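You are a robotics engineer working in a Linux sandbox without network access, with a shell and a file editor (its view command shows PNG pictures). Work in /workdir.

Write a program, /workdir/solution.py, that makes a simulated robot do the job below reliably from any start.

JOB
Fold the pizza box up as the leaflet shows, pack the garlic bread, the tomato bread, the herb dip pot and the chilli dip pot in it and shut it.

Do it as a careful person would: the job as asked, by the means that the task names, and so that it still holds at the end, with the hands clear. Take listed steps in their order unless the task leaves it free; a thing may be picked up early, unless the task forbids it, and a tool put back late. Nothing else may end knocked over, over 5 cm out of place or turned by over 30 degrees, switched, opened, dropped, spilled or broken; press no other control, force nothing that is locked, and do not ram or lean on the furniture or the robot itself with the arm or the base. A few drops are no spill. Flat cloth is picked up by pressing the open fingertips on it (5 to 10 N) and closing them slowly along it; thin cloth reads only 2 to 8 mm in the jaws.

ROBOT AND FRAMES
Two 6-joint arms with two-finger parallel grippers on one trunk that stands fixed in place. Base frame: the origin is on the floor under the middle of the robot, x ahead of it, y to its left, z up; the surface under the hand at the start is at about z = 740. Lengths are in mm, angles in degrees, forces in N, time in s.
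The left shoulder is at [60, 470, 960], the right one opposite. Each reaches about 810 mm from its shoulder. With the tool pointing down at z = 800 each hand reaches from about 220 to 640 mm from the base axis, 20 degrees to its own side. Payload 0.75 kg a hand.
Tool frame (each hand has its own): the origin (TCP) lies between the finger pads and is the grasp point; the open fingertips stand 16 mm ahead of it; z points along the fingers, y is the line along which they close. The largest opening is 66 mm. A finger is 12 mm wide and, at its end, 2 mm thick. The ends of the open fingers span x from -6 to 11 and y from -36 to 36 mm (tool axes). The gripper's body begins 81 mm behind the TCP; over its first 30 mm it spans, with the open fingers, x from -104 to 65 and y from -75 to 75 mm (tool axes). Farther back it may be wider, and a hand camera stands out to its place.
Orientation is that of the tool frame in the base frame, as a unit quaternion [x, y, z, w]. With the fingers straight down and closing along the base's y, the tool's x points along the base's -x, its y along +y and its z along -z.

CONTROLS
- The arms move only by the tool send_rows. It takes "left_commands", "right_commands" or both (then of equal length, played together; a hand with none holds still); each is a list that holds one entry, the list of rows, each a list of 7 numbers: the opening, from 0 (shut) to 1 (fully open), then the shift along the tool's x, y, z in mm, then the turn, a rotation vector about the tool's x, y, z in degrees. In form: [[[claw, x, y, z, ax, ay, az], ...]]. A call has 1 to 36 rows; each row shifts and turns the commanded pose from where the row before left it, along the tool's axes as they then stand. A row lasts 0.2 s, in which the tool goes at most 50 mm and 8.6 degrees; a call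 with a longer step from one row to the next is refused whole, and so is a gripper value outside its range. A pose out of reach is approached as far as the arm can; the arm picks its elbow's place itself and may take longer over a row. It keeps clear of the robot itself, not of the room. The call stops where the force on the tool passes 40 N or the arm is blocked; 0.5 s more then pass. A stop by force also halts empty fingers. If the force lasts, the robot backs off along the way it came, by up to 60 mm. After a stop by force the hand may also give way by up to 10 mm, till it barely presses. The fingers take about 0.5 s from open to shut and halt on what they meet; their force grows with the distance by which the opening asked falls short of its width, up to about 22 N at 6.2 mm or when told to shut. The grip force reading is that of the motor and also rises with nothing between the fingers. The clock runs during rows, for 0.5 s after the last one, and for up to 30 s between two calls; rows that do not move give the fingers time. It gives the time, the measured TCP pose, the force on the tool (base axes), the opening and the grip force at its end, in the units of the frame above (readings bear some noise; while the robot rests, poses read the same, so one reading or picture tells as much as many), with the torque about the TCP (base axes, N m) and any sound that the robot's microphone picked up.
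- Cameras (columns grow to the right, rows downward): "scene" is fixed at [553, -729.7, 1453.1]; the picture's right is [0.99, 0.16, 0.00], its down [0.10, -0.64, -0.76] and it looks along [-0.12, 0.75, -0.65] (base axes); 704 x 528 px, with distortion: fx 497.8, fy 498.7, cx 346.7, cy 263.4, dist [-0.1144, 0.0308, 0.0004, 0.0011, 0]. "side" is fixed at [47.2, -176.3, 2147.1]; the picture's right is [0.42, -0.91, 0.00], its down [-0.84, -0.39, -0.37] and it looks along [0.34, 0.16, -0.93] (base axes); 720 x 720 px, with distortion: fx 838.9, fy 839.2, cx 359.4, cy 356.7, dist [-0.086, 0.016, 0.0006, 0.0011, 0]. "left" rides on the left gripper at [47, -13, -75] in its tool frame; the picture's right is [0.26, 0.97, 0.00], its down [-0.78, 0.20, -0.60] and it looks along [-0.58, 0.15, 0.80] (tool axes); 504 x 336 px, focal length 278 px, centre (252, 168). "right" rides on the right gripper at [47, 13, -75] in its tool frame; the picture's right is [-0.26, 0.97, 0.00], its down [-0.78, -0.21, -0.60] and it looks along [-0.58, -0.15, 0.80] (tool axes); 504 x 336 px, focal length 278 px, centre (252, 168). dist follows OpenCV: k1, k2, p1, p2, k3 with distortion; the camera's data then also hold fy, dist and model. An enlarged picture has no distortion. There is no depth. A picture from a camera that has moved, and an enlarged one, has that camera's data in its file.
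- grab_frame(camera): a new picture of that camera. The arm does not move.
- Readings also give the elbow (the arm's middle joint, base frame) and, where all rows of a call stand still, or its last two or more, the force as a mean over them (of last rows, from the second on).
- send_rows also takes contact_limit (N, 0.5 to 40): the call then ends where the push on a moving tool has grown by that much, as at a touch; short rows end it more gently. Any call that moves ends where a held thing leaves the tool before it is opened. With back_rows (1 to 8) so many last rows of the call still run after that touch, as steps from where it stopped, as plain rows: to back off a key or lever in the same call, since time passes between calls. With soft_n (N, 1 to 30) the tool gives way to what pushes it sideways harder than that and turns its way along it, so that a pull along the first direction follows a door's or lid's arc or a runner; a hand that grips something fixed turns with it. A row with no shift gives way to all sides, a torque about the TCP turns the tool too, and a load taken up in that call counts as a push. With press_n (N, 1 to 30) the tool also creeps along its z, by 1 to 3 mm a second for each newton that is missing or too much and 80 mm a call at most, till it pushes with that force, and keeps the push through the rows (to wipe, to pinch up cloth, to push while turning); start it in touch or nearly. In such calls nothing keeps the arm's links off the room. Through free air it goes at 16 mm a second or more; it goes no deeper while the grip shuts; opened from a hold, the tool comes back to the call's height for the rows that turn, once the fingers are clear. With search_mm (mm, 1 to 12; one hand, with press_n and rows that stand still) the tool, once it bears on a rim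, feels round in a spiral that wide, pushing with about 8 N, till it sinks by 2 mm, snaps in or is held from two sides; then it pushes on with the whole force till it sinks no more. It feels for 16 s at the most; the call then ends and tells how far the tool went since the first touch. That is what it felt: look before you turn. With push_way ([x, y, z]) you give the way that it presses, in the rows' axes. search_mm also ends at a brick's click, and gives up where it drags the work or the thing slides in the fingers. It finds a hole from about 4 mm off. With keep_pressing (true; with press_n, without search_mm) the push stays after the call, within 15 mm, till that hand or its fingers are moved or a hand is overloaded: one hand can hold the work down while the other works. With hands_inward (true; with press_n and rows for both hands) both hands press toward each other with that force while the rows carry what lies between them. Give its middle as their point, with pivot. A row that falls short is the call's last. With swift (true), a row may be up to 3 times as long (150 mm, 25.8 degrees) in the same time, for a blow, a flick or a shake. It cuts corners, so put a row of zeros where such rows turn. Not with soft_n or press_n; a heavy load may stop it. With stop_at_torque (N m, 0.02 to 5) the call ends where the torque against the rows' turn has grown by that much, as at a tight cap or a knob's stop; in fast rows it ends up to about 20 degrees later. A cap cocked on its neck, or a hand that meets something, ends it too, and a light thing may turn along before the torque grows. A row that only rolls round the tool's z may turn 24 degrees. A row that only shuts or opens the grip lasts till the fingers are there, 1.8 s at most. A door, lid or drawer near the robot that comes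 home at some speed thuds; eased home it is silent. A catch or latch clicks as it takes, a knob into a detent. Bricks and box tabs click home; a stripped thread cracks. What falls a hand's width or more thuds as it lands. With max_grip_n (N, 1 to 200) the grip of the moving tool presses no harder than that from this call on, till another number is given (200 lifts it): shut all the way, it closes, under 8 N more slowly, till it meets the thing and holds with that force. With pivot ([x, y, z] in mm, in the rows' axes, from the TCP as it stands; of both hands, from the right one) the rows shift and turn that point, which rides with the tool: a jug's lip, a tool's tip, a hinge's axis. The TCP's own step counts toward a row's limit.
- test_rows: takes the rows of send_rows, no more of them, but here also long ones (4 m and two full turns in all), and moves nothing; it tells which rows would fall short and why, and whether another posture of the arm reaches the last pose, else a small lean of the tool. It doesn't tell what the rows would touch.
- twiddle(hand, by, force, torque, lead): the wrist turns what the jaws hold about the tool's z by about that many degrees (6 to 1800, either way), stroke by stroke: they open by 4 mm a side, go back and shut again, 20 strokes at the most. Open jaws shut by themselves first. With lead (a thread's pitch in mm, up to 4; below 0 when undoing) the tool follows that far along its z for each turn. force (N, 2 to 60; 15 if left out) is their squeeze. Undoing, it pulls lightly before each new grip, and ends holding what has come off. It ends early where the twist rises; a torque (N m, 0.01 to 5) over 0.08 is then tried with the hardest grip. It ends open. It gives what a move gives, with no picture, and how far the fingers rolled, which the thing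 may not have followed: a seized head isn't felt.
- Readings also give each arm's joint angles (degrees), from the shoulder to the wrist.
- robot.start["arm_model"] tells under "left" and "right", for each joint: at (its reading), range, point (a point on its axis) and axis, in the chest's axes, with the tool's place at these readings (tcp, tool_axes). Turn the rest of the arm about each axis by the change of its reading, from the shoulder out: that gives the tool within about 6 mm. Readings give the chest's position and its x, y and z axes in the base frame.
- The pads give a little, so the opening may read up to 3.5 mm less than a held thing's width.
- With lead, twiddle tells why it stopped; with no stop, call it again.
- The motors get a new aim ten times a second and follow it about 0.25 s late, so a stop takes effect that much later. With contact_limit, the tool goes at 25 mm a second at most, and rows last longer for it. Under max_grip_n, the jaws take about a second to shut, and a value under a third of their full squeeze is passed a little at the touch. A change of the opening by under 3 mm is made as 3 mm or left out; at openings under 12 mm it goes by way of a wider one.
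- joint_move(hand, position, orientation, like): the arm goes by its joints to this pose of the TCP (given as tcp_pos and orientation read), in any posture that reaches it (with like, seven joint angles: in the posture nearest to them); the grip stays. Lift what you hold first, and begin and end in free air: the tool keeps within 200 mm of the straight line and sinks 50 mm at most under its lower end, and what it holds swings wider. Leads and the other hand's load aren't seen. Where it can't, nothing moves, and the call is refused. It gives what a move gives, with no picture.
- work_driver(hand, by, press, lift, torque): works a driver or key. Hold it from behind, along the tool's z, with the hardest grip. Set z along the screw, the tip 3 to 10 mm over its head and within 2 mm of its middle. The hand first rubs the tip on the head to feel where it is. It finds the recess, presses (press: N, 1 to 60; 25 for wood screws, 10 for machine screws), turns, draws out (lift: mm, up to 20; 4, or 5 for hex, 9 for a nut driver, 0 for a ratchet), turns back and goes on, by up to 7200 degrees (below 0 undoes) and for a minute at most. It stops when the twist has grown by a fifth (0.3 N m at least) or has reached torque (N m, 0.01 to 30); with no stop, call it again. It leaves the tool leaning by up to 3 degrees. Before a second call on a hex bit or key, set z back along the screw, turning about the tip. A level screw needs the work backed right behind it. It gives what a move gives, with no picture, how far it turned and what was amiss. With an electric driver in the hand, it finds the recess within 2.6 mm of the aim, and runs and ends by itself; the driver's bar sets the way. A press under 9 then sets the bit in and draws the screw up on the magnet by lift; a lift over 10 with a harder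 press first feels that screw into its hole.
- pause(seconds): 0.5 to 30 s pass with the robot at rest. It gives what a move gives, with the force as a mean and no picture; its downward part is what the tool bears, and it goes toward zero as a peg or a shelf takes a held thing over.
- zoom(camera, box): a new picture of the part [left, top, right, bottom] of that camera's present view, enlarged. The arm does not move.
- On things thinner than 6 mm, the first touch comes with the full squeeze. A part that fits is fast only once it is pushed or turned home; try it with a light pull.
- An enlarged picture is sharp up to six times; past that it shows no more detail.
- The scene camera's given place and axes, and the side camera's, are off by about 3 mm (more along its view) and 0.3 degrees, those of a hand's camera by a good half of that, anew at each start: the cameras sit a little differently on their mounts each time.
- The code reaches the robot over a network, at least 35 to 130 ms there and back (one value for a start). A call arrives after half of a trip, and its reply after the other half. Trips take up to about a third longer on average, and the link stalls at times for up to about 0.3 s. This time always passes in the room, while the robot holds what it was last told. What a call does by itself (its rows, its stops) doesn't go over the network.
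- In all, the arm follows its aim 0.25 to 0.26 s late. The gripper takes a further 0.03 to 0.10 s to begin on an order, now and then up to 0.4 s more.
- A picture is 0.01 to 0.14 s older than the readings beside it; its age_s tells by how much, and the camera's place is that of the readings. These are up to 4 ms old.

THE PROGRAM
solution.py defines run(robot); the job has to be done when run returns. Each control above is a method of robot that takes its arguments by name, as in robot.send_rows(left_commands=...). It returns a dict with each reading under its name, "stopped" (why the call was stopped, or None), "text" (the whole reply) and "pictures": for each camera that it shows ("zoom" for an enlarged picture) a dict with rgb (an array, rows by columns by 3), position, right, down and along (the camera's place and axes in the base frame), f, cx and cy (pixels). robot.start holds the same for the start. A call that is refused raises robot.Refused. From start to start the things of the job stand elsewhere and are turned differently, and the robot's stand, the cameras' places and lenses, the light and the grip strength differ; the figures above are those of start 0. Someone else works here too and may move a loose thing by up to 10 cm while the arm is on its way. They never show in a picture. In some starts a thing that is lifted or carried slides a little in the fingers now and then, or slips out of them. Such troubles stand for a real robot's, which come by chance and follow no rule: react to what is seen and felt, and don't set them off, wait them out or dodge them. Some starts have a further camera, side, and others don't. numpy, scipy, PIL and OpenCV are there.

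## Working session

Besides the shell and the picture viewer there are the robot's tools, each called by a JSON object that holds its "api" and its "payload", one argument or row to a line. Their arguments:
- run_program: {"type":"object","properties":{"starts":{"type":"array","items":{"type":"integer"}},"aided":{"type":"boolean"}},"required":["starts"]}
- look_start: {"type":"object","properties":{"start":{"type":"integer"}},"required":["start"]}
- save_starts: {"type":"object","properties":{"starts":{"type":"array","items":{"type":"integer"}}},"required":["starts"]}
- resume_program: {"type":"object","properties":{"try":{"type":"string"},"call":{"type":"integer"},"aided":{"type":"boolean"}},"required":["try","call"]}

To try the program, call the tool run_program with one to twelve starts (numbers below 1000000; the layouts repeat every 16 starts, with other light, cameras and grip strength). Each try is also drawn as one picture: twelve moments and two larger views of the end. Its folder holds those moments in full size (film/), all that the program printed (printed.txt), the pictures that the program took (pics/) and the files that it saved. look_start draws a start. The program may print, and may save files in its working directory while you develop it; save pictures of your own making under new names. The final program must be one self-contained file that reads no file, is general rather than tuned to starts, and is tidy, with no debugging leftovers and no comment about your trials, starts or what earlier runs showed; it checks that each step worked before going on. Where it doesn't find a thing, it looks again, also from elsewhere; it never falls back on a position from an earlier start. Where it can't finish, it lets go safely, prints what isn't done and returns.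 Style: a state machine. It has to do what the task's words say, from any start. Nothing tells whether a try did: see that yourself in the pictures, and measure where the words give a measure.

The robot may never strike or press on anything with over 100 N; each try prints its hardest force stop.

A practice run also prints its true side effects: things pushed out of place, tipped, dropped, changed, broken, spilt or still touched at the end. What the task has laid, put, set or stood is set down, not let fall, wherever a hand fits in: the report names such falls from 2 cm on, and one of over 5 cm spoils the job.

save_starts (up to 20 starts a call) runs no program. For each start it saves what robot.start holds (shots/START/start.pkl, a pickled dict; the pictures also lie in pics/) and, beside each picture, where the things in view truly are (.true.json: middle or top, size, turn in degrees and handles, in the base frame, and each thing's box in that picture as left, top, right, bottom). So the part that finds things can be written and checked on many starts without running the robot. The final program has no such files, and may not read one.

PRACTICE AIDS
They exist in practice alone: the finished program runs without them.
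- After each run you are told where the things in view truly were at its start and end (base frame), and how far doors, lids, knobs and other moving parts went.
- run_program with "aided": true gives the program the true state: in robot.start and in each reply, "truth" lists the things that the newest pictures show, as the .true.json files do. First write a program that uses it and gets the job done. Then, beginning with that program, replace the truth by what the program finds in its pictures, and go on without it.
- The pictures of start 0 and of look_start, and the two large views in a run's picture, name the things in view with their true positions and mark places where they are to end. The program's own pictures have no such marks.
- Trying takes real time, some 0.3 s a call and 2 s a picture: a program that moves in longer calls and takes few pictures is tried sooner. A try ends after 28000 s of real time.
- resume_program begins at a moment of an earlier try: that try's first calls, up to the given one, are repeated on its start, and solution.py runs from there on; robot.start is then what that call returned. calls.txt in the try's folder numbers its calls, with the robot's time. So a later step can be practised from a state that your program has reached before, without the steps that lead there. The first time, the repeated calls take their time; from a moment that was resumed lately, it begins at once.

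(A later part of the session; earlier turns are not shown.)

{"api": "run_program", "payload": {
  "starts": [270,271,272,273,274,275,276,277,278,279,280,281]
}}

```text
start 270: the program ran to its end; ended at 1749 s after 792 calls; force stops 2, the hardest at 40 N; side effects: none; picture: runs/154_start270/film.png
truly, at the start (base frame, mm): pizza box middle [455.0, 100.0, 741.0], turned 163.0 degrees; garlic bread middle [469.0, 411.0, 750.0], turned -103.0 degrees; pizza box inside top [454.0, 99.0, 743.0], turned 163.0 degrees; tomato bread middle [616.0, 493.0, 750.0], turned -100.0 degrees; herb dip pot middle [501.0, -279.0, 751.0], turned -78.0 degrees; chilli dip pot middle [679.0, -256.0, 751.0], turned -104.0 degrees; pizza box inner wall middle [506.0, 268.0, 741.0], turned to 0.0 degrees (shut 90.0, open 0.0); pizza box wall top middle [498.0, 242.0, 741.0], turned to -0.0 degrees (shut 90.0, open 0.0); pizza box front wall middle [490.0, 216.0, 741.0], turned to -0.0 degrees (shut 90.0, open 0.0); pizza box right front ear middle [380.0, 251.0, 741.0], turned to -0.0 degrees (shut 90.0, open 0.0); pizza box left front ear middle [601.0, 183.0, 741.0], turned to -0.0 degrees (shut 90.0, open 0.0); pizza box right lid wing middle [283.0, -98.0, 741.0], turned to 0.0 degrees (shut 90.0, open 0.0); pizza box right back ear middle [309.0, 19.0, 741.0], turned to 0.0 degrees (shut 90.0, open 0.0); pizza box right side middle [344.0, 134.0, 741.0], turned to 0.0 degrees (shut 90.0, open 0.0); pizza box lid middle [386.0, -126.0, 741.0], turned to 0.0 degrees (shut 90.0, open 0.0); pizza box back wall middle [419.0, -15.0, 741.0], turned to -0.0 degrees (shut 90.0, open 0.0)
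truly, at the end (base frame, mm): pizza box middle [376.0, 211.0, 741.0], turned -179.0 degrees; garlic bread middle [409.0, 239.0, 753.0], turned 1.0 degrees; pizza box inside top [376.0, 209.0, 743.0], turned -179.0 degrees; tomato bread middle [340.0, 235.0, 753.0], turned -180.0 degrees; herb dip pot middle [411.0, 161.0, 754.0], turned -168.0 degrees; chilli dip pot middle [342.0, 152.0, 754.0], turned -43.0 degrees; pump barrel middle [405.0, -492.0, 794.0], turned -90.0 degrees; pump plunger middle [405.0, -438.0, 811.0], turned -90.0 degrees; pump barrel middle [405.0, -382.0, 794.0], turned -90.0 degrees; pump plunger middle [405.0, -548.0, 811.0], turned -90.0 degrees; pizza box wall top middle [375.0, 304.0, 790.0], turned to 89.4 degrees (shut 90.0, open 0.0); pizza box right front ear middle [312.0, 303.0, 766.0], turned to 89.6 degrees (shut 90.0, open 0.0); pizza box front wall middle [375.0, 308.0, 766.0], turned to 89.4 degrees (shut 90.0, open 0.0); pizza box inner wall middle [375.0, 301.0, 766.0], turned to 89.8 degrees (shut 90.0, open 0.0); pizza box lid flap middle [375.0, 296.0, 768.0], turned to 86.4 degrees (shut 90.0, open 0.0); pizza box left front ear middle [437.0, 305.0, 766.0], turned to 89.6 degrees (shut 90.0, open 0.0)
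truly, parts that move: pizza box inner wall turns from 90 (shut) to 0 (open) degrees: 0 at the start, -1.3 to 104.3 on the way, 89.8 at the end; pizza box wall top turns from 90 (shut) to 0 (open) degrees: -0 at the start, -0.1 to 97.5 on the way, 89.4 at the end; pizza box front wall turns from 90 (shut) to 0 (open) degrees: -0 at the start, -0.2 to 90.5 on the way, 89.4 at the end; pizza box right front ear turns from 90 (shut) to 0 (open) degrees: -0 at the start, -33.9 to 153.4 on the way, 89.6 at the end; pizza box left front ear turns from 90 (shut) to 0 (open) degrees: -0 at the start, -23.8 to 153.1 on the way, 89.6 at the end; pizza box right lid wing turns from 90 (shut) to 0 (open) degrees: 0 at the start, 0 to 170.5 on the way, 88.5 at the end; pizza box right back ear turns from 90 (shut) to 0 (open) degrees: 0 at the start, -33.9 to 153.1 on the way, 89.6 at the end; pizza box right side turns from 90 (shut) to 0 (open) degrees: 0 at the start, 0 to 148.1 on the way, 89.4 at the end
While raising the side walls: stopped in row 1 (left hand): the force on the tool passed its limit at 40 N (the readings are from after the stop); the commanded pose is now the measured one
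The box is folded, packed and shut.

start 271: the program ran to its end; ended at 1511 s after 695 calls; force stops 0; side effects: none; picture: runs/154_start271/film.png
truly, at the start (base frame, mm): pizza box middle [447.0, 134.0, 741.0], turned -176.0 degrees; garlic bread middle [465.0, 433.0, 750.0], turned -69.0 degrees; pizza box inside top [448.0, 132.0, 743.0], turned -176.0 degrees; tomato bread middle [642.0, 459.0, 750.0], turned -116.0 degrees; herb dip pot middle [453.0, -312.0, 751.0], turned -82.0 degrees; chilli dip pot middle [661.0, -163.0, 751.0], turned -134.0 degrees; pizza box right lid wing middle [357.0, -112.0, 741.0], turned to 0.0 degrees (shut 90.0, open 0.0); pizza box right back ear middle [340.0, 6.0, 741.0], turned to 0.0 degrees (shut 90.0, open 0.0); pizza box lid middle [463.0, -102.0, 741.0], turned to 0.0 degrees (shut 90.0, open 0.0); pizza box back wall middle [455.0, 13.0, 741.0], turned to -0.0 degrees (shut 90.0, open 0.0); pizza box lid flap middle [470.0, -213.0, 741.0], turned to 0.0 degrees (shut 90.0, open 0.0); pizza box right side middle [332.0, 126.0, 741.0], turned to 0.0 degrees (shut 90.0, open 0.0); pizza box left lid wing middle [569.0, -99.0, 741.0], turned to 0.0 degrees (shut 90.0, open 0.0); pizza box right front ear middle [324.0, 248.0, 741.0], turned to -0.0 degrees (shut 90.0, open 0.0); pizza box left back ear middle [570.0, 21.0, 741.0], turned to 0.0 degrees (shut 90.0, open 0.0); pizza box front wall middle [440.0, 254.0, 741.0], turned to -0.0 degrees (shut 90.0, open 0.0)
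truly, at the end (base frame, mm): pizza box middle [423.0, 130.0, 741.0], turned -179.0 degrees; pizza box inside top [423.0, 128.0, 743.0], turned -179.0 degrees; tomato bread middle [387.0, 156.0, 753.0], turned -178.0 degrees; herb dip pot middle [458.0, 77.0, 754.0], turned -79.0 degrees; chilli dip pot middle [392.0, 74.0, 754.0], turned -71.0 degrees; pump barrel middle [355.0, -492.0, 794.0], turned -90.0 degrees; pump plunger middle [355.0, -438.0, 811.0], turned -90.0 degrees; pump barrel middle [355.0, -382.0, 794.0], turned -90.0 degrees; pump plunger middle [355.0, -548.0, 811.0], turned -90.0 degrees; pizza box wall top middle [420.0, 224.0, 790.0], turned to 89.3 degrees (shut 90.0, open 0.0); pizza box right front ear middle [358.0, 222.0, 766.0], turned to 89.6 degrees (shut 90.0, open 0.0); sauce jar middle [520.0, -545.0, 780.0], turned -93.0 degrees; pizza box front wall middle [420.0, 227.0, 766.0], turned to 89.4 degrees (shut 90.0, open 0.0); pump lid middle [511.0, -416.0, 768.0], turned -86.0 degrees; pizza box inner wall middle [420.0, 220.0, 766.0], turned to 89.8 degrees (shut 90.0, open 0.0); pizza box lid flap middle [421.0, 215.0, 767.0], turned to 86.3 degrees (shut 90.0, open 0.0)
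truly, parts that move: pizza box right lid wing turns from 90 (shut) to 0 (open) degrees: 0 at the start, 0 to 163.7 on the way, 94.2 at the end; pizza box right back ear turns from 90 (shut) to 0 (open) degrees: 0 at the start, -46.1 to 152.8 on the way, 89.6 at the end; pizza box lid turns from 90 (shut) to 0 (open) degrees: 0 at the start, -10.3 to 93.9 on the way, 93.4 at the end; pizza box back wall turns from 90 (shut) to 0 (open) degrees: -0 at the start, -0.5 to 90.6 on the way, 87.5 at the end; pizza box lid flap turns from 90 (shut) to 0 (open) degrees: 0 at the start, -24.9 to 125.8 on the way, 86.3 at the end; pizza box right side turns from 90 (shut) to 0 (open) degrees: 0 at the start, 0 to 151.2 on the way, 89.5 at the end; pizza box left lid wing turns from 90 (shut) to 0 (open) degrees: 0 at the start, 0 to 172 on the way, 102 at the end; pizza box right front ear turns from 90 (shut) to 0 (open) degrees: -0 at the start, -46.4 to 152.4 on the way, 89.6 at the end
The box is folded, packed and shut.

start 272: the program ran to its end; ended at 1734 s after 808 calls; force stops 0; side effects: none; picture: runs/154_start272/film.png
truly, at the start (base frame, mm): pizza box middle [421.0, 93.0, 741.0], turned 170.0 degrees; garlic bread middle [545.0, 350.0, 750.0], turned -57.0 degrees; pizza box inside top [421.0, 91.0, 743.0], turned 170.0 degrees; tomato bread middle [670.0, 433.0, 750.0], turned -63.0 degrees; herb dip pot middle [491.0, -306.0, 751.0], turned -114.0 degrees; chilli dip pot middle [623.0, -308.0, 751.0], turned -76.0 degrees; pizza box lid middle [382.0, -140.0, 741.0], turned to 0.0 degrees (shut 90.0, open 0.0); pizza box right front ear middle [328.0, 233.0, 741.0], turned to -0.0 degrees (shut 90.0, open 0.0); pizza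 box front wall middle [441.0, 212.0, 741.0], turned to -0.0 degrees (shut 90.0, open 0.0); pizza box left lid wing middle [486.0, -161.0, 741.0], turned to 0.0 degrees (shut 90.0, open 0.0); pizza box wall top middle [446.0, 239.0, 741.0], turned to -0.0 degrees (shut 90.0, open 0.0); pizza box right side middle [307.0, 112.0, 741.0], turned to 0.0 degrees (shut 90.0, open 0.0); pizza box lid flap middle [364.0, -250.0, 741.0], turned to 0.0 degrees (shut 90.0, open 0.0); pizza box inner wall middle [450.0, 265.0, 741.0], turned to 0.0 degrees (shut 90.0, open 0.0); pizza box back wall middle [401.0, -26.0, 741.0], turned to -0.0 degrees (shut 90.0, open 0.0); pizza box right lid wing middle [277.0, -126.0, 741.0], turned to 0.0 degrees (shut 90.0, open 0.0)
truly, at the end (base frame, mm): pizza box middle [371.0, 220.0, 741.0], turned -180.0 degrees; garlic bread middle [403.0, 241.0, 753.0], turned -180.0 degrees; pizza box inside top [371.0, 219.0, 743.0], turned -180.0 degrees; tomato bread middle [334.0, 247.0, 753.0], turned 1.0 degrees; herb dip pot middle [407.0, 166.0, 754.0], turned 127.0 degrees; chilli dip pot middle [339.0, 168.0, 754.0], turned 45.0 degrees; pump barrel middle [405.0, -382.0, 794.0], turned -90.0 degrees; pump plunger middle [405.0, -438.0, 811.0], turned -90.0 degrees; pump barrel middle [405.0, -492.0, 794.0], turned -90.0 degrees; pump plunger middle [405.0, -548.0, 811.0], turned -90.0 degrees; pizza box wall top middle [371.0, 314.0, 790.0], turned to 89.7 degrees (shut 90.0, open 0.0); pizza box right front ear middle [308.0, 314.0, 766.0], turned to 89.6 degrees (shut 90.0, open 0.0); pizza box front wall middle [371.0, 317.0, 766.0], turned to 89.4 degrees (shut 90.0, open 0.0); pizza box lid flap middle [371.0, 306.0, 769.0],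 turned to 86.9 degrees (shut 90.0, open 0.0); pizza box inner wall middle [371.0, 310.0, 766.0], turned to 89.5 degrees (shut 90.0, open 0.0); pizza box left front ear middle [434.0, 314.0, 766.0], turned to 89.6 degrees (shut 90.0, open 0.0)
truly, parts that move: pizza box lid turns from 90 (shut) to 0 (open) degrees: 0 at the start, -10.6 to 93.3 on the way, 92.8 at the end; pizza box right front ear turns from 90 (shut) to 0 (open) degrees: -0 at the start, -35.3 to 152.6 on the way, 89.6 at the end; pizza box front wall turns from 90 (shut) to 0 (open) degrees: -0 at the start, -0.2 to 90.5 on the way, 89.4 at the end; pizza box left lid wing turns from 90 (shut) to 0 (open) degrees: 0 at the start, 0 to 172 on the way, 102 at the end; pizza box wall top turns from 90 (shut) to 0 (open) degrees: -0 at the start, -0.1 to 96.8 on the way, 89.7 at the end; pizza box right side turns from 90 (shut) to 0 (open) degrees: 0 at the start, 0 to 148.5 on the way, 89.4 at the end; pizza box lid flap turns from 90 (shut) to 0 (open) degrees: 0 at the start, -25.6 to 126.6 on the way, 86.9 at the end; pizza box inner wall turns from 90 (shut) to 0 (open) degrees: 0 at the start, -2.3 to 105.8 on the way, 89.5 at the end
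The box is folded, packed and shut.

start 273: the program ran to its end; ended at 1739 s after 804 calls; force stops 0; side effects: none; picture: runs/154_start273/film.png
truly, at the start (base frame, mm): pizza box middle [366.0, 99.0, 741.0], turned 173.0 degrees; garlic bread middle [299.0, 477.0, 750.0], turned -86.0 degrees; pizza box inside top [366.0, 98.0, 743.0], turned 173.0 degrees; tomato bread middle [551.0, 505.0, 750.0], turned -66.0 degrees; herb dip pot middle [448.0, -315.0, 751.0], turned -81.0 degrees; chilli dip pot middle [648.0, -183.0, 751.0], turned -80.0 degrees; pizza box inner wall middle [387.0, 273.0, 741.0], turned to 0.0 degrees (shut 90.0, open 0.0); pizza box wall top middle [384.0, 247.0, 741.0], turned to -0.0 degrees (shut 90.0, open 0.0); pizza box front wall middle [380.0, 219.0, 741.0], turned to -0.0 degrees (shut 90.0, open 0.0); pizza box left front ear middle [495.0, 207.0, 741.0], turned to -0.0 degrees (shut 90.0, open 0.0); pizza box right front ear middle [266.0, 235.0, 741.0], turned to -0.0 degrees (shut 90.0, open 0.0); pizza box right back ear middle [237.0, -6.0, 741.0], turned to 0.0 degrees (shut 90.0, open 0.0); pizza box back wall middle [351.0, -20.0, 741.0], turned to -0.0 degrees (shut 90.0, open 0.0); pizza box right lid wing middle [232.0, -125.0, 741.0], turned to 0.0 degrees (shut 90.0, open 0.0); pizza box lid middle [337.0, -135.0, 741.0], turned to 0.0 degrees (shut 90.0, open 0.0); pizza box right side middle [251.0, 113.0, 741.0], turned to 0.0 degrees (shut 90.0, open 0.0)
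truly, at the end (base frame, mm): pizza box middle [413.0, 171.0, 741.0], turned -178.0 degrees; garlic bread middle [447.0, 198.0, 753.0], turned -177.0 degrees; pizza box inside top [413.0, 169.0, 743.0], turned -178.0 degrees; tomato bread middle [375.0, 201.0, 753.0], turned 3.0 degrees; herb dip pot middle [450.0, 115.0, 754.0], turned -139.0 degrees; chilli dip pot middle [383.0, 115.0, 754.0], turned -18.0 degrees; pump barrel middle [355.0, -492.0, 794.0], turned -90.0 degrees; pump plunger middle [355.0, -438.0, 811.0], turned -90.0 degrees; pump barrel middle [355.0, -382.0, 794.0], turned -90.0 degrees; pump plunger middle [355.0, -548.0, 811.0], turned -90.0 degrees; pizza box wall top middle [409.0, 264.0, 790.0], turned to 90.1 degrees (shut 90.0, open 0.0); pizza box right front ear middle [347.0, 261.0, 766.0], turned to 89.6 degrees (shut 90.0, open 0.0); pizza box front wall middle [409.0, 267.0, 766.0], turned to 89.4 degrees (shut 90.0, open 0.0); pizza box lid flap middle [410.0, 256.0, 770.0], turned to 87.1 degrees (shut 90.0, open 0.0); pizza box inner wall middle [410.0, 260.0, 766.0], turned to 89.1 degrees (shut 90.0, open 0.0); sauce jar middle [520.0, -545.0, 780.0], turned -93.0 degrees
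truly, parts that move: pizza box inner wall turns from 90 (shut) to 0 (open) degrees: 0 at the start, -3.5 to 105 on the way, 89.1 at the end; pizza box wall top turns from 90 (shut) to 0 (open) degrees: -0 at the start, -0.1 to 96.9 on the way, 90.1 at the end; pizza box front wall turns from 90 (shut) to 0 (open) degrees: -0 at the start, -0.1 to 90.5 on the way, 89.4 at the end; pizza box left front ear turns from 90 (shut) to 0 (open) degrees: -0 at the start, -26.3 to 153.3 on the way, 89.6 at the end; pizza box right front ear turns from 90 (shut) to 0 (open) degrees: -0 at the start, -36 to 151.9 on the way, 89.6 at the end; pizza box right back ear turns from 90 (shut) to 0 (open) degrees: 0 at the start, -35.9 to 153.5 on the way, 89.5 at the end; pizza box back wall turns from 90 (shut) to 0 (open) degrees: -0 at the start, -1.2 to 90.6 on the way, 87.4 at the end; pizza box right lid wing turns from 90 (shut) to 0 (open) degrees: 0 at the start, 0 to 166.2 on the way, 88.4 at the end
The box is folded, packed and shut.

start 274: the program ran to its end; ended at 1852 s after 840 calls; force stops 2, the hardest at 40 N; side effects: none; picture: runs/154_start274/film.png
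truly, at the start (base frame, mm): pizza box middle [411.0, 154.0, 741.0], turned 159.0 degrees; garlic bread middle [466.0, 466.0, 750.0], turned -105.0 degrees; pizza box inside top [410.0, 153.0, 743.0], turned 159.0 degrees; tomato bread middle [671.0, 419.0, 750.0], turned -102.0 degrees; herb dip pot middle [401.0, -296.0, 751.0], turned -76.0 degrees; chilli dip pot middle [588.0, -284.0, 751.0], turned -108.0 degrees; pizza box lid middle [328.0, -67.0, 741.0], turned to 0.0 degrees (shut 90.0, open 0.0); pizza box left lid wing middle [426.0, -107.0, 741.0], turned to 0.0 degrees (shut 90.0, open 0.0); pizza box back wall middle [369.0, 41.0, 741.0], turned to -0.0 degrees (shut 90.0, open 0.0); pizza box lid flap middle [289.0, -171.0, 741.0], turned to 0.0 degrees (shut 90.0, open 0.0); pizza box right lid wing middle [228.0, -33.0, 741.0], turned to 0.0 degrees (shut 90.0, open 0.0); pizza box left back ear middle [477.0, 1.0, 741.0], turned to 0.0 degrees (shut 90.0, open 0.0); pizza box right side middle [303.0, 195.0, 741.0], turned to 0.0 degrees (shut 90.0, open 0.0); pizza box right back ear middle [261.0, 82.0, 741.0], turned to 0.0 degrees (shut 90.0, open 0.0); pizza box right front ear middle [346.0, 309.0, 741.0], turned to -0.0 degrees (shut 90.0, open 0.0); pizza box front wall middle [453.0, 267.0, 741.0], turned to -0.0 degrees (shut 90.0, open 0.0)
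truly, at the end (base frame, mm): pizza box middle [427.0, 148.0, 741.0], turned -179.0 degrees; garlic bread middle [461.0, 172.0, 753.0], turned -178.0 degrees; pizza box inside top [427.0, 146.0, 743.0], turned -179.0 degrees; tomato bread middle [391.0, 176.0, 753.0], turned 2.0 degrees; herb dip pot middle [463.0, 94.0, 754.0], turned -135.0 degrees; chilli dip pot middle [390.0, 96.0, 754.0], turned -107.0 degrees; pump barrel middle [355.0, -492.0, 794.0], turned -90.0 degrees; pump plunger middle [355.0, -438.0, 811.0], turned -90.0 degrees; pump barrel middle [355.0, -382.0, 794.0], turned -90.0 degrees; pump plunger middle [355.0, -548.0, 811.0], turned -90.0 degrees; pizza box wall top middle [426.0, 242.0, 790.0], turned to 90.0 degrees (shut 90.0, open 0.0); pizza box right front ear middle [363.0, 240.0, 766.0], turned to 89.6 degrees (shut 90.0, open 0.0); sauce jar middle [520.0, -545.0, 780.0], turned -93.0 degrees; pizza box front wall middle [426.0, 245.0, 766.0], turned to 89.4 degrees (shut 90.0, open 0.0); pizza box inner wall middle [426.0, 238.0, 766.0], turned to 89.2 degrees (shut 90.0, open 0.0); pizza box lid flap middle [426.0, 233.0, 769.0], turned to 86.8 degrees (shut 90.0, open 0.0)
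truly, parts that move: pizza box lid turns from 90 (shut) to 0 (open) degrees: 0 at the start, -13.9 to 93.5 on the way, 92.9 at the end; pizza box left lid wing turns from 90 (shut) to 0 (open) degrees: 0 at the start, 0 to 172 on the way, 102 at the end; pizza box back wall turns from 90 (shut) to 0 (open) degrees: -0 at the start, -0.7 to 90.6 on the way, 87.4 at the end; pizza box lid flap turns from 90 (shut) to 0 (open) degrees: 0 at the start, -26.1 to 126.2 on the way, 86.8 at the end; pizza box right lid wing turns from 90 (shut) to 0 (open) degrees: 0 at the start, 0 to 168.8 on the way, 87.8 at the end; pizza box left back ear turns from 90 (shut) to 0 (open) degrees: 0 at the start, -26.1 to 153.1 on the way, 89.4 at the end; pizza box right side turns from 90 (shut) to 0 (open) degrees: 0 at the start, 0 to 149.9 on the way, 89.5 at the end; pizza box right back ear turns from 90 (shut) to 0 (open) degrees: 0 at the start, -41.4 to 154.4 on the way, 89.9 at the end
While raising back wall and lid: stopped in row 6 (left hand): the force on the tool passed its limit at 40 N (the readings are from after the stop); the commanded pose is now the measured one
The box is folded, packed and shut.

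start 275: the program ran to its end; ended at 1711 s after 778 calls; force stops 0; side effects: none; picture: runs/154_start275/film.png
truly, at the start (base frame, mm): pizza box middle [485.0, 182.0, 741.0], turned -176.0 degrees; garlic bread middle [350.0, 481.0, 750.0], turned -114.0 degrees; pizza box inside top [486.0, 181.0, 743.0], turned -176.0 degrees; tomato bread middle [637.0, 473.0, 750.0], turned -93.0 degrees; herb dip pot middle [395.0, -296.0, 751.0], turned -83.0 degrees; chilli dip pot middle [642.0, -185.0, 751.0], turned -112.0 degrees; pizza box right front ear middle [362.0, 296.0, 741.0], turned to -0.0 degrees (shut 90.0, open 0.0); pizza box inner wall middle [473.0, 357.0, 741.0], turned to 0.0 degrees (shut 90.0, open 0.0); pizza box wall top middle [475.0, 330.0, 741.0], turned to -0.0 degrees (shut 90.0, open 0.0); pizza box front wall middle [477.0, 303.0, 741.0], turned to -0.0 degrees (shut 90.0, open 0.0); pizza box right side middle [370.0, 174.0, 741.0], turned to 0.0 degrees (shut 90.0, open 0.0); pizza box right lid wing middle [396.0, -64.0, 741.0], turned to 0.0 degrees (shut 90.0, open 0.0); pizza box right back ear middle [378.0, 54.0, 741.0], turned to 0.0 degrees (shut 90.0, open 0.0); pizza box left front ear middle [592.0, 312.0, 741.0], turned to -0.0 degrees (shut 90.0, open 0.0); pizza box left side middle [601.0, 190.0, 741.0], turned to 0.0 degrees (shut 90.0, open 0.0); pizza box lid middle [502.0, -54.0, 741.0], turned to 0.0 degrees (shut 90.0, open 0.0)
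truly, at the end (base frame, mm): pizza box middle [379.0, 219.0, 741.0], turned -179.0 degrees; garlic bread middle [412.0, 246.0, 753.0], turned -175.0 degrees; pizza box inside top [379.0, 217.0, 743.0], turned -179.0 degrees; tomato bread middle [341.0, 253.0, 753.0], turned 0.0 degrees; herb dip pot middle [416.0, 172.0, 754.0], turned 158.0 degrees; chilli dip pot middle [346.0, 166.0, 754.0], turned -50.0 degrees; pump barrel middle [405.0, -382.0, 794.0], turned -90.0 degrees; pump plunger middle [405.0, -438.0, 811.0], turned -90.0 degrees; pump barrel middle [405.0, -492.0, 794.0], turned -90.0 degrees; pump plunger middle [405.0, -548.0, 811.0], turned -90.0 degrees; pizza box wall top middle [377.0, 312.0, 790.0], turned to 88.9 degrees (shut 90.0, open 0.0); pizza box right front ear middle [315.0, 311.0, 766.0], turned to 89.6 degrees (shut 90.0, open 0.0); pizza box front wall middle [377.0, 316.0, 766.0], turned to 89.4 degrees (shut 90.0, open 0.0); pizza box inner wall middle [377.0, 308.0, 766.0], turned to 90.3 degrees (shut 90.0, open 0.0); pizza box lid flap middle [377.0, 304.0, 768.0], turned to 86.5 degrees (shut 90.0, open 0.0); pizza box left front ear middle [440.0, 313.0, 766.0], turned to 89.6 degrees (shut 90.0, open 0.0)
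truly, parts that move: pizza box right front ear turns from 90 (shut) to 0 (open) degrees: -0 at the start, -32 to 153.3 on the way, 89.6 at the end; pizza box inner wall turns from 90 (shut) to 0 (open) degrees: 0 at the start, -2.5 to 104.4 on the way, 90.3 at the end; pizza box wall top turns from 90 (shut) to 0 (open) degrees: -0 at the start, -0 to 97.3 on the way, 88.9 at the end; pizza box front wall turns from 90 (shut) to 0 (open) degrees: -0 at the start, -0.2 to 90.5 on the way, 89.4 at the end; pizza box right side turns from 90 (shut) to 0 (open) degrees: 0 at the start, 0 to 147.7 on the way, 89.5 at the end; pizza box right lid wing turns from 90 (shut) to 0 (open) degrees: 0 at the start, 0 to 170.2 on the way, 90.3 at the end; pizza box right back ear turns from 90 (shut) to 0 (open) degrees: 0 at the start, -32 to 152.8 on the way, 90 at the end; pizza box left front ear turns from 90 (shut) to 0 (open) degrees: -0 at the start, -27.9 to 152.8 on the way, 89.6 at the end
The box is folded, packed and shut.

start 276: the program ran to its end; ended at 1705 s after 768 calls; force stops 0; side effects: none; picture: runs/154_start276/film.png
truly, at the start (base frame, mm): pizza box middle [422.0, 91.0, 741.0], turned 175.0 degrees; garlic bread middle [334.0, 348.0, 750.0], turned -77.0 degrees; pizza box inside top [422.0, 89.0, 743.0], turned 175.0 degrees; tomato bread middle [469.0, 378.0, 750.0], turned -99.0 degrees; herb dip pot middle [525.0, -312.0, 751.0], turned -84.0 degrees; chilli dip pot middle [648.0, -255.0, 751.0], turned -120.0 degrees; pizza box right lid wing middle [296.0, -139.0, 741.0], turned to 0.0 degrees (shut 90.0, open 0.0); pizza box lid middle [402.0, -145.0, 741.0], turned to 0.0 degrees (shut 90.0, open 0.0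); pizza box right back ear middle [297.0, -19.0, 741.0], turned to 0.0 degrees (shut 90.0, open 0.0); pizza box right front ear middle [317.0, 223.0, 741.0], turned to -0.0 degrees (shut 90.0, open 0.0); pizza box back wall middle [412.0, -30.0, 741.0], turned to -0.0 degrees (shut 90.0, open 0.0); pizza box front wall middle [432.0, 211.0, 741.0], turned to -0.0 degrees (shut 90.0, open 0.0); pizza box wall top middle [435.0, 238.0, 741.0], turned to -0.0 degrees (shut 90.0, open 0.0); pizza box inner wall middle [437.0, 265.0, 741.0], turned to 0.0 degrees (shut 90.0, open 0.0); pizza box lid flap middle [392.0, -255.0, 741.0], turned to 0.0 degrees (shut 90.0, open 0.0); pizza box right side middle [307.0, 101.0, 741.0], turned to 0.0 degrees (shut 90.0, open 0.0)
truly, at the end (base frame, mm): pizza box middle [379.0, 213.0, 741.0], turned -179.0 degrees; garlic bread middle [414.0, 235.0, 753.0], turned -178.0 degrees; pizza box inside top [379.0, 211.0, 743.0], turned -179.0 degrees; tomato bread middle [344.0, 238.0, 753.0], turned 0.0 degrees; herb dip pot middle [415.0, 156.0, 754.0], turned 128.0 degrees; chilli dip pot middle [347.0, 159.0, 754.0], turned -58.0 degrees; pump barrel middle [405.0, -492.0, 794.0], turned -90.0 degrees; pump plunger middle [405.0, -438.0, 811.0], turned -90.0 degrees; pump barrel middle [405.0, -382.0, 794.0], turned -90.0 degrees; pump plunger middle [405.0, -548.0, 811.0], turned -90.0 degrees; pizza box wall top middle [377.0, 307.0, 790.0], turned to 89.2 degrees (shut 90.0, open 0.0); pizza box right front ear middle [315.0, 305.0, 766.0], turned to 89.6 degrees (shut 90.0, open 0.0); pizza box front wall middle [377.0, 310.0, 766.0], turned to 89.4 degrees (shut 90.0, open 0.0); pizza box lid flap middle [377.0, 298.0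, 769.0], turned to 86.8 degrees (shut 90.0, open 0.0); pizza box inner wall middle [377.0, 303.0, 766.0], turned to 89.9 degrees (shut 90.0, open 0.0); pizza box left front ear middle [440.0, 308.0, 766.0], turned to 89.6 degrees (shut 90.0, open 0.0)
truly, parts that move: pizza box right lid wing turns from 90 (shut) to 0 (open) degrees: 0 at the start, 0 to 171.1 on the way, 88.9 at the end; pizza box lid turns from 90 (shut) to 0 (open) degrees: 0 at the start, -9.7 to 93.2 on the way, 92.8 at the end; pizza box right back ear turns from 90 (shut) to 0 (open) degrees: 0 at the start, -30.4 to 147.4 on the way, 89.4 at the end; pizza box right front ear turns from 90 (shut) to 0 (open) degrees: -0 at the start, -30.5 to 152.4 on the way, 89.6 at the end; pizza box back wall turns from 90 (shut) to 0 (open) degrees: -0 at the start, -1 to 90.5 on the way, 87.4 at the end; pizza box front wall turns from 90 (shut) to 0 (open) degrees: -0 at the start, -0.2 to 90.5 on the way, 89.4 at the end; pizza box wall top turns from 90 (shut) to 0 (open) degrees: -0 at the start, -0 to 97 on the way, 89.2 at the end; pizza box inner wall turns from 90 (shut) to 0 (open) degrees: 0 at the start, -2.3 to 105.2 on the way, 89.9 at the end
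While folding wings and flap: the box does not look as expected
The box is folded, packed and shut.

start 277: the program ran to its end; ended at 1761 s after 781 calls; force stops 2, the hardest at 40 N; side effects: none; picture: runs/154_start277/film.png
truly, at the start (base frame, mm): pizza box middle [481.0, 116.0, 741.0], turned -179.0 degrees; garlic bread middle [457.0, 434.0, 750.0], turned -86.0 degrees; pizza box inside top [481.0, 114.0, 743.0], turned -179.0 degrees; tomato bread middle [592.0, 399.0, 750.0], turned -94.0 degrees; herb dip pot middle [540.0, -309.0, 751.0], turned -72.0 degrees; chilli dip pot middle [693.0, -250.0, 751.0], turned -72.0 degrees; pizza box right front ear middle [363.0, 236.0, 741.0], turned to -0.0 degrees (shut 90.0, open 0.0); pizza box front wall middle [479.0, 237.0, 741.0], turned to -0.0 degrees (shut 90.0, open 0.0); pizza box wall top middle [478.0, 264.0, 741.0], turned to -0.0 degrees (shut 90.0, open 0.0); pizza box inner wall middle [478.0, 291.0, 741.0], turned to 0.0 degrees (shut 90.0, open 0.0); pizza box right side middle [365.0, 114.0, 741.0], turned to 0.0 degrees (shut 90.0, open 0.0); pizza box right back ear middle [368.0, -7.0, 741.0], turned to 0.0 degrees (shut 90.0, open 0.0); pizza box left front ear middle [594.0, 240.0, 741.0], turned to -0.0 degrees (shut 90.0, open 0.0); pizza box right lid wing middle [380.0, -126.0, 741.0], turned to 0.0 degrees (shut 90.0, open 0.0); pizza box left side middle [597.0, 118.0, 741.0], turned to 0.0 degrees (shut 90.0, open 0.0); pizza box back wall middle [483.0, -5.0, 741.0], turned to -0.0 degrees (shut 90.0, open 0.0)
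truly, at the end (base frame, mm): pizza box middle [420.0, 203.0, 741.0], turned -178.0 degrees; garlic bread middle [450.0, 236.0, 753.0], turned 2.0 degrees; pizza box inside top [420.0, 201.0, 743.0], turned -178.0 degrees; tomato bread middle [383.0, 227.0, 753.0], turned -179.0 degrees; herb dip pot middle [457.0, 154.0, 754.0], turned -129.0 degrees; chilli dip pot middle [387.0, 145.0, 754.0], turned -11.0 degrees; pump barrel middle [455.0, -492.0, 794.0], turned -90.0 degrees; pump barrel middle [455.0, -382.0, 794.0], turned -90.0 degrees; pump plunger middle [455.0, -438.0, 811.0], turned -90.0 degrees; pump plunger middle [455.0, -548.0, 811.0], turned -90.0 degrees; pizza box wall top middle [417.0, 296.0, 790.0], turned to 89.7 degrees (shut 90.0, open 0.0); pizza box right front ear middle [354.0, 294.0, 766.0], turned to 89.6 degrees (shut 90.0, open 0.0); pizza box front wall middle [417.0, 300.0, 766.0], turned to 89.4 degrees (shut 90.0, open 0.0); pizza box inner wall middle [417.0, 293.0, 766.0], turned to 89.7 degrees (shut 90.0, open 0.0); pizza box lid flap middle [417.0, 288.0, 768.0], turned to 86.2 degrees (shut 90.0, open 0.0); pizza box left front ear middle [479.0, 298.0, 766.0], turned to 89.6 degrees (shut 90.0, open 0.0)
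truly, parts that move: pizza box right front ear turns from 90 (shut) to 0 (open) degrees: -0 at the start, -39.3 to 152.6 on the way, 89.6 at the end; pizza box front wall turns from 90 (shut) to 0 (open) degrees: -0 at the start, -0.2 to 90.6 on the way, 89.4 at the end; pizza box wall top turns from 90 (shut) to 0 (open) degrees: -0 at the start, -0.1 to 97.4 on the way, 89.7 at the end; pizza box inner wall turns from 90 (shut) to 0 (open) degrees: 0 at the start, -3.1 to 105.6 on the way, 89.7 at the end; pizza box right side turns from 90 (shut) to 0 (open) degrees: 0 at the start, 0 to 149.4 on the way, 89.4 at the end; pizza box right back ear turns from 90 (shut) to 0 (open) degrees: 0 at the start, -39.3 to 150.9 on the way, 89.4 at the end; pizza box left front ear turns from 90 (shut) to 0 (open) degrees: -0 at the start, -27.9 to 151.1 on the way, 89.6 at the end; pizza box right lid wing turns from 90 (shut) to 0 (open) degrees: 0 at the start, 0 to 167.4 on the way, 89 at the end
While locking the inner wall: stopped in row 3 (right hand): the force on the tool passed its limit at 40 N (the readings are from after the stop); the commanded pose is now the measured one
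While locking the inner wall: stopped in row 2 (right hand): the force on the tool passed its limit at 40 N (the readings are from after the stop); the commanded pose is now the measured one
The box is folded, packed and shut.

start 278: the program ran to its end; ended at 1752 s after 799 calls; force stops 0; side effects: none; picture: runs/154_start278/film.png
truly, at the start (base frame, mm): pizza box middle [474.0, 84.0, 741.0], turned 155.0 degrees; garlic bread middle [414.0, 384.0, 750.0], turned -88.0 degrees; pizza box inside top [474.0, 83.0, 743.0], turned 155.0 degrees; tomato bread middle [621.0, 368.0, 750.0], turned -78.0 degrees; herb dip pot middle [651.0, -157.0, 751.0], turned -111.0 degrees; chilli dip pot middle [659.0, -254.0, 751.0], turned -135.0 degrees; pizza box right front ear middle [420.0, 244.0, 741.0], turned to -0.0 degrees (shut 90.0, open 0.0); pizza box right side middle [369.0, 133.0, 741.0], turned to 0.0 degrees (shut 90.0, open 0.0); pizza box lid middle [375.0, -130.0, 741.0], turned to 0.0 degrees (shut 90.0, open 0.0); pizza box right lid wing middle [278.0, -89.0, 741.0], turned to 0.0 degrees (shut 90.0, open 0.0); pizza box back wall middle [424.0, -25.0, 741.0], turned to -0.0 degrees (shut 90.0, open 0.0); pizza box right back ear middle [319.0, 24.0, 741.0], turned to 0.0 degrees (shut 90.0, open 0.0); pizza box front wall middle [525.0, 194.0, 741.0], turned to -0.0 degrees (shut 90.0, open 0.0); pizza box wall top middle [536.0, 219.0, 741.0], turned to -0.0 degrees (shut 90.0, open 0.0); pizza box left lid wing middle [470.0, -177.0, 741.0], turned to 0.0 degrees (shut 90.0, open 0.0); pizza box lid flap middle [329.0, -231.0, 741.0], turned to 0.0 degrees (shut 90.0, open 0.0)
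truly, at the end (base frame, mm): pizza box middle [420.0, 212.0, 741.0], turned -179.0 degrees; garlic bread middle [452.0, 242.0, 753.0], turned 1.0 degrees; tomato bread middle [384.0, 242.0, 753.0], turned 1.0 degrees; herb dip pot middle [455.0, 157.0, 754.0], turned -50.0 degrees; chilli dip pot middle [384.0, 158.0, 754.0], turned -74.0 degrees; pump barrel middle [455.0, -492.0, 794.0], turned -90.0 degrees; pump plunger middle [455.0, -438.0, 811.0], turned -90.0 degrees; pump barrel middle [455.0, -382.0, 794.0], turned -90.0 degrees; pizza box wall top middle [418.0, 306.0, 790.0], turned to 88.4 degrees (shut 90.0, open 0.0); pump plunger middle [455.0, -548.0, 811.0], turned -90.0 degrees; pizza box right front ear middle [356.0, 305.0, 766.0], turned to 89.6 degrees (shut 90.0, open 0.0); pizza box front wall middle [418.0, 309.0, 766.0], turned to 89.4 degrees (shut 90.0, open 0.0); pizza box lid flap middle [419.0, 298.0, 769.0], turned to 86.9 degrees (shut 90.0, open 0.0); pizza box inner wall middle [419.0, 302.0, 766.0], turned to 90.7 degrees (shut 90.0, open 0.0); pizza box left front ear middle [481.0, 307.0, 766.0], turned to 89.6 degrees (shut 90.0, open 0.0); pizza box right lid wing middle [334.0, 207.0, 770.0], turned to 91.9 degrees (shut 90.0, open 0.0)
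truly, parts that move: pizza box right front ear turns from 90 (shut) to 0 (open) degrees: -0 at the start, -42 to 152.2 on the way, 89.6 at the end; pizza box right side turns from 90 (shut) to 0 (open) degrees: 0 at the start, 0 to 150.1 on the way, 89.5 at the end; pizza box lid turns from 90 (shut) to 0 (open) degrees: 0 at the start, -13.3 to 93.4 on the way, 92.7 at the end; pizza box right lid wing turns from 90 (shut) to 0 (open) degrees: 0 at the start, 0 to 167.7 on the way, 91.9 at the end; pizza box back wall turns from 90 (shut) to 0 (open) degrees: -0 at the start, -1.1 to 90.6 on the way, 87.4 at the end; pizza box right back ear turns from 90 (shut) to 0 (open) degrees: 0 at the start, -41.9 to 149.9 on the way, 89.4 at the end; pizza box front wall turns from 90 (shut) to 0 (open) degrees: -0 at the start, -0.2 to 90.5 on the way, 89.4 at the end; pizza box wall top turns from 90 (shut) to 0 (open) degrees: -0 at the start, -0.1 to 97.1 on the way, 88.4 at the end
The box is folded, packed and shut.

start 279: the program ran to its end; ended at 1667 s after 754 calls; force stops 1, the hardest at 40 N; side effects: none; picture: runs/154_start279/film.png
truly, at the start (base frame, mm): pizza box middle [488.0, 145.0, 741.0], turned 171.0 degrees; garlic bread middle [342.0, 406.0, 750.0], turned -54.0 degrees; pizza box inside top [488.0, 144.0, 743.0], turned 171.0 degrees; tomato bread middle [632.0, 476.0, 750.0], turned -93.0 degrees; herb dip pot middle [453.0, -300.0, 751.0], turned -60.0 degrees; chilli dip pot middle [591.0, -276.0, 751.0], turned -118.0 degrees; pizza box right lid wing middle [345.0, -74.0, 741.0], turned to 0.0 degrees (shut 90.0, open 0.0); pizza box right front ear middle [394.0, 285.0, 741.0], turned to -0.0 degrees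 (shut 90.0, open 0.0); pizza box front wall middle [508.0, 265.0, 741.0], turned to -0.0 degrees (shut 90.0, open 0.0); pizza box wall top middle [512.0, 292.0, 741.0], turned to -0.0 degrees (shut 90.0, open 0.0); pizza box inner wall middle [517.0, 318.0, 741.0], turned to 0.0 degrees (shut 90.0, open 0.0); pizza box right side middle [374.0, 164.0, 741.0], turned to 0.0 degrees (shut 90.0, open 0.0); pizza box lid middle [450.0, -88.0, 741.0], turned to 0.0 degrees (shut 90.0, open 0.0); pizza box right back ear middle [355.0, 45.0, 741.0], turned to 0.0 degrees (shut 90.0, open 0.0); pizza box lid flap middle [433.0, -197.0, 741.0], turned to 0.0 degrees (shut 90.0, open 0.0); pizza box back wall middle [469.0, 26.0, 741.0], turned to -0.0 degrees (shut 90.0, open 0.0)
truly, at the end (base frame, mm): pizza box middle [430.0, 154.0, 741.0], turned -178.0 degrees; garlic bread middle [465.0, 178.0, 753.0], turned -178.0 degrees; pizza box inside top [430.0, 152.0, 743.0], turned -178.0 degrees; tomato bread middle [392.0, 183.0, 753.0], turned 4.0 degrees; herb dip pot middle [465.0, 102.0, 754.0], turned -27.0 degrees; chilli dip pot middle [392.0, 108.0, 754.0], turned 62.0 degrees; pump barrel middle [355.0, -492.0, 794.0], turned -90.0 degrees; pump plunger middle [355.0, -438.0, 811.0], turned -90.0 degrees; pump barrel middle [355.0, -382.0, 794.0], turned -90.0 degrees; pump plunger middle [355.0, -548.0, 811.0], turned -90.0 degrees; pizza box wall top middle [427.0, 247.0, 790.0], turned to 89.8 degrees (shut 90.0, open 0.0); pizza box right front ear middle [365.0, 245.0, 766.0], turned to 89.6 degrees (shut 90.0, open 0.0); pizza box front wall middle [427.0, 250.0, 766.0], turned to 89.4 degrees (shut 90.0, open 0.0); sauce jar middle [520.0, -545.0, 780.0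], turned -93.0 degrees; pump lid middle [511.0, -416.0, 768.0], turned -86.0 degrees; pizza box lid flap middle [427.0, 239.0, 770.0], turned to 87.1 degrees (shut 90.0, open 0.0)
truly, parts that move: pizza box right lid wing turns from 90 (shut) to 0 (open) degrees: 0 at the start, 0 to 162.9 on the way, 87.8 at the end; pizza box right front ear turns from 90 (shut) to 0 (open) degrees: -0 at the start, -43.5 to 152.6 on the way, 89.6 at the end; pizza box front wall turns from 90 (shut) to 0 (open) degrees: -0 at the start, -0.2 to 90.5 on the way, 89.4 at the end; pizza box wall top turns from 90 (shut) to 0 (open) degrees: -0 at the start, -0.1 to 97.3 on the way, 89.8 at the end; pizza box inner wall turns from 90 (shut) to 0 (open) degrees: 0 at the start, -3 to 106.9 on the way, 89.3 at the end; pizza box right side turns from 90 (shut) to 0 (open) degrees: 0 at the start, 0 to 150.5 on the way, 89.4 at the end; pizza box lid turns from 90 (shut) to 0 (open) degrees: 0 at the start, -14.3 to 92.6 on the way, 92.5 at the end; pizza box right back ear turns from 90 (shut) to 0 (open) degrees: 0 at the start, -43.4 to 153.9 on the way, 89.5 at the end
While raising the front wall: stopped in row 9 (left hand): the force on the tool passed its limit at 40 N (the readings are from after the stop); the commanded pose is now the measured one
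The box is folded, packed and shut.

start 280: the program ran to its end; ended at 1658 s after 744 calls; force stops 0; side effects: none; picture: runs/154_start280/film.png
truly, at the start (base frame, mm): pizza box middle [446.0, 170.0, 741.0], turned -176.0 degrees; garlic bread middle [613.0, 402.0, 750.0], turned -90.0 degrees; pizza box inside top [446.0, 169.0, 743.0], turned -176.0 degrees; tomato bread middle [649.0, 506.0, 750.0], turned -90.0 degrees; herb dip pot middle [519.0, -301.0, 751.0], turned -71.0 degrees; chilli dip pot middle [684.0, -240.0, 751.0], turned -134.0 degrees; pizza box right lid wing middle [358.0, -76.0, 741.0], turned to 0.0 degrees (shut 90.0, open 0.0); pizza box right back ear middle [340.0, 42.0, 741.0], turned to 0.0 degrees (shut 90.0, open 0.0); pizza box lid middle [464.0, -65.0, 741.0], turned to 0.0 degrees (shut 90.0, open 0.0); pizza box back wall middle [455.0, 50.0, 741.0], turned to -0.0 degrees (shut 90.0, open 0.0); pizza box right side middle [330.0, 162.0, 741.0], turned to 0.0 degrees (shut 90.0, open 0.0); pizza box lid flap middle [472.0, -176.0, 741.0], turned to 0.0 degrees (shut 90.0, open 0.0); pizza box right front ear middle [321.0, 284.0, 741.0], turned to -0.0 degrees (shut 90.0, open 0.0); pizza box front wall middle [437.0, 291.0, 741.0], turned to -0.0 degrees (shut 90.0, open 0.0); pizza box wall top middle [434.0, 318.0, 741.0], turned to -0.0 degrees (shut 90.0, open 0.0); pizza box inner wall middle [432.0, 345.0, 741.0], turned to 0.0 degrees (shut 90.0, open 0.0)
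truly, at the end (base frame, mm): pizza box middle [425.0, 206.0, 741.0], turned -179.0 degrees; garlic bread middle [459.0, 234.0, 753.0], turned 1.0 degrees; pizza box inside top [425.0, 204.0, 743.0], turned -179.0 degrees; tomato bread middle [386.0, 232.0, 753.0], turned 3.0 degrees; herb dip pot middle [462.0, 156.0, 754.0], turned -159.0 degrees; chilli dip pot middle [392.0, 155.0, 754.0], turned -74.0 degrees; pump barrel middle [455.0, -492.0, 794.0], turned -90.0 degrees; pump plunger middle [455.0, -438.0, 811.0], turned -90.0 degrees; pump barrel middle [455.0, -382.0, 794.0], turned -90.0 degrees; pump plunger middle [455.0, -548.0, 811.0], turned -90.0 degrees; pizza box wall top middle [424.0, 299.0, 789.0], turned to 93.6 degrees (shut 90.0, open 0.0); pizza box right front ear middle [362.0, 298.0, 766.0], turned to 89.6 degrees (shut 90.0, open 0.0); pizza box front wall middle [424.0, 303.0, 766.0], turned to 89.4 degrees (shut 90.0, open 0.0); pizza box lid flap middle [424.0, 291.0, 769.0], turned to 86.9 degrees (shut 90.0, open 0.0); pizza box inner wall middle [424.0, 296.0, 765.0], turned to 85.6 degrees (shut 90.0, open 0.0); pizza box left front ear middle [486.0, 300.0, 766.0], turned to 89.6 degrees (shut 90.0, open 0.0)
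truly, parts that move: pizza box right lid wing turns from 90 (shut) to 0 (open) degrees: 0 at the start, 0 to 166.7 on the way, 91.4 at the end; pizza box right back ear turns from 90 (shut) to 0 (open) degrees: 0 at the start, -38.8 to 150.5 on the way, 89.4 at the end; pizza box lid turns from 90 (shut) to 0 (open) degrees: 0 at the start, -10.2 to 93.1 on the way, 92.7 at the end; pizza box back wall turns from 90 (shut) to 0 (open) degrees: -0 at the start, -1.2 to 90.6 on the way, 87.4 at the end; pizza box right side turns from 90 (shut) to 0 (open) degrees: 0 at the start, 0 to 149.3 on the way, 89.8 at the end; pizza box lid flap turns from 90 (shut) to 0 (open) degrees: 0 at the start, -22.8 to 125.9 on the way, 86.9 at the end; pizza box right front ear turns from 90 (shut) to 0 (open) degrees: -0 at the start, -38.9 to 151 on the way, 89.6 at the end; pizza box front wall turns from 90 (shut) to 0 (open) degrees: -0 at the start, -0.2 to 90.5 on the way, 89.4 at the end
While raising the side walls: left hand out of reach, approached as far as the arm can: row 5 (row 5: the arm can't take that pose from this posture; short by 5.0 mm and 1.0 degrees)
The box is folded, packed and shut.

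start 281: the program ran to its end; ended at 1685 s after 797 calls; force stops 0; side effects: none; picture: runs/154_start281/film.png
truly, at the start (base frame, mm): pizza box middle [387.0, 186.0, 741.0], turned 175.0 degrees; garlic bread middle [364.0, 472.0, 750.0], turned -104.0 degrees; pizza box inside top [387.0, 184.0, 743.0], turned 175.0 degrees; tomato bread middle [571.0, 475.0, 750.0], turned -109.0 degrees; herb dip pot middle [329.0, -294.0, 751.0], turned -54.0 degrees; chilli dip pot middle [624.0, -279.0, 751.0], turned -91.0 degrees; pizza box lid middle [365.0, -49.0, 741.0], turned to 0.0 degrees (shut 90.0, open 0.0); pizza box right lid wing middle [260.0, -43.0, 741.0], turned to 0.0 degrees (shut 90.0, open 0.0); pizza box lid flap middle [355.0, -160.0, 741.0], turned to 0.0 degrees (shut 90.0, open 0.0); pizza box left lid wing middle [470.0, -62.0, 741.0], turned to 0.0 degrees (shut 90.0, open 0.0); pizza box back wall middle [376.0, 66.0, 741.0], turned to -0.0 degrees (shut 90.0, open 0.0); pizza box right back ear middle [261.0, 77.0, 741.0], turned to 0.0 degrees (shut 90.0, open 0.0); pizza box left back ear middle [491.0, 56.0, 741.0], turned to 0.0 degrees (shut 90.0, open 0.0); pizza box front wall middle [398.0, 306.0, 741.0], turned to -0.0 degrees (shut 90.0, open 0.0); pizza box wall top middle [401.0, 333.0, 741.0], turned to -0.0 degrees (shut 90.0, open 0.0); pizza box right front ear middle [283.0, 318.0, 741.0], turned to -0.0 degrees (shut 90.0, open 0.0)
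truly, at the end (base frame, mm): pizza box middle [421.0, 126.0, 741.0], turned -179.0 degrees; garlic bread middle [454.0, 150.0, 753.0], turned -179.0 degrees; pizza box inside top [421.0, 124.0, 743.0], turned -179.0 degrees; tomato bread middle [383.0, 151.0, 753.0], turned -178.0 degrees; herb dip pot middle [461.0, 75.0, 754.0], turned 66.0 degrees; chilli dip pot middle [385.0, 70.0, 754.0], turned -60.0 degrees; pump barrel middle [355.0, -492.0, 794.0], turned -90.0 degrees; pump barrel middle [355.0, -382.0, 794.0], turned -90.0 degrees; pump plunger middle [355.0, -438.0, 811.0], turned -90.0 degrees; pump plunger middle [355.0, -548.0, 811.0], turned -90.0 degrees; pizza box wall top middle [420.0, 219.0, 790.0], turned to 89.5 degrees (shut 90.0, open 0.0); pizza box right front ear middle [357.0, 218.0, 766.0], turned to 89.6 degrees (shut 90.0, open 0.0); sauce jar middle [520.0, -545.0, 780.0], turned -93.0 degrees; pump lid middle [511.0, -416.0, 768.0], turned -86.0 degrees; pizza box front wall middle [420.0, 223.0, 766.0], turned to 89.4 degrees (shut 90.0, open 0.0); pizza box inner wall middle [420.0, 215.0, 766.0], turned to 89.6 degrees (shut 90.0, open 0.0)
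truly, parts that move: pizza box lid turns from 90 (shut) to 0 (open) degrees: 0 at the start, -16 to 93.6 on the way, 92.7 at the end; pizza box right lid wing turns from 90 (shut) to 0 (open) degrees: 0 at the start, 0 to 169.1 on the way, 88.1 at the end; pizza box lid flap turns from 90 (shut) to 0 (open) degrees: 0 at the start, -26 to 126.9 on the way, 87 at the end; pizza box left lid wing turns from 90 (shut) to 0 (open) degrees: 0 at the start, 0 to 172 on the way, 101.9 at the end; pizza box back wall turns from 90 (shut) to 0 (open) degrees: -0 at the start, -0.6 to 90.6 on the way, 87.4 at the end; pizza box right back ear turns from 90 (shut) to 0 (open) degrees: 0 at the start, -43.3 to 153 on the way, 89.5 at the end; pizza box left back ear turns from 90 (shut) to 0 (open) degrees: 0 at the start, -22.4 to 151.7 on the way, 89.4 at the end; pizza box front wall turns from 90 (shut) to 0 (open) degrees: -0 at the start, -0.2 to 90.5 on the way, 89.4 at the end
The box is folded, packed and shut.
```

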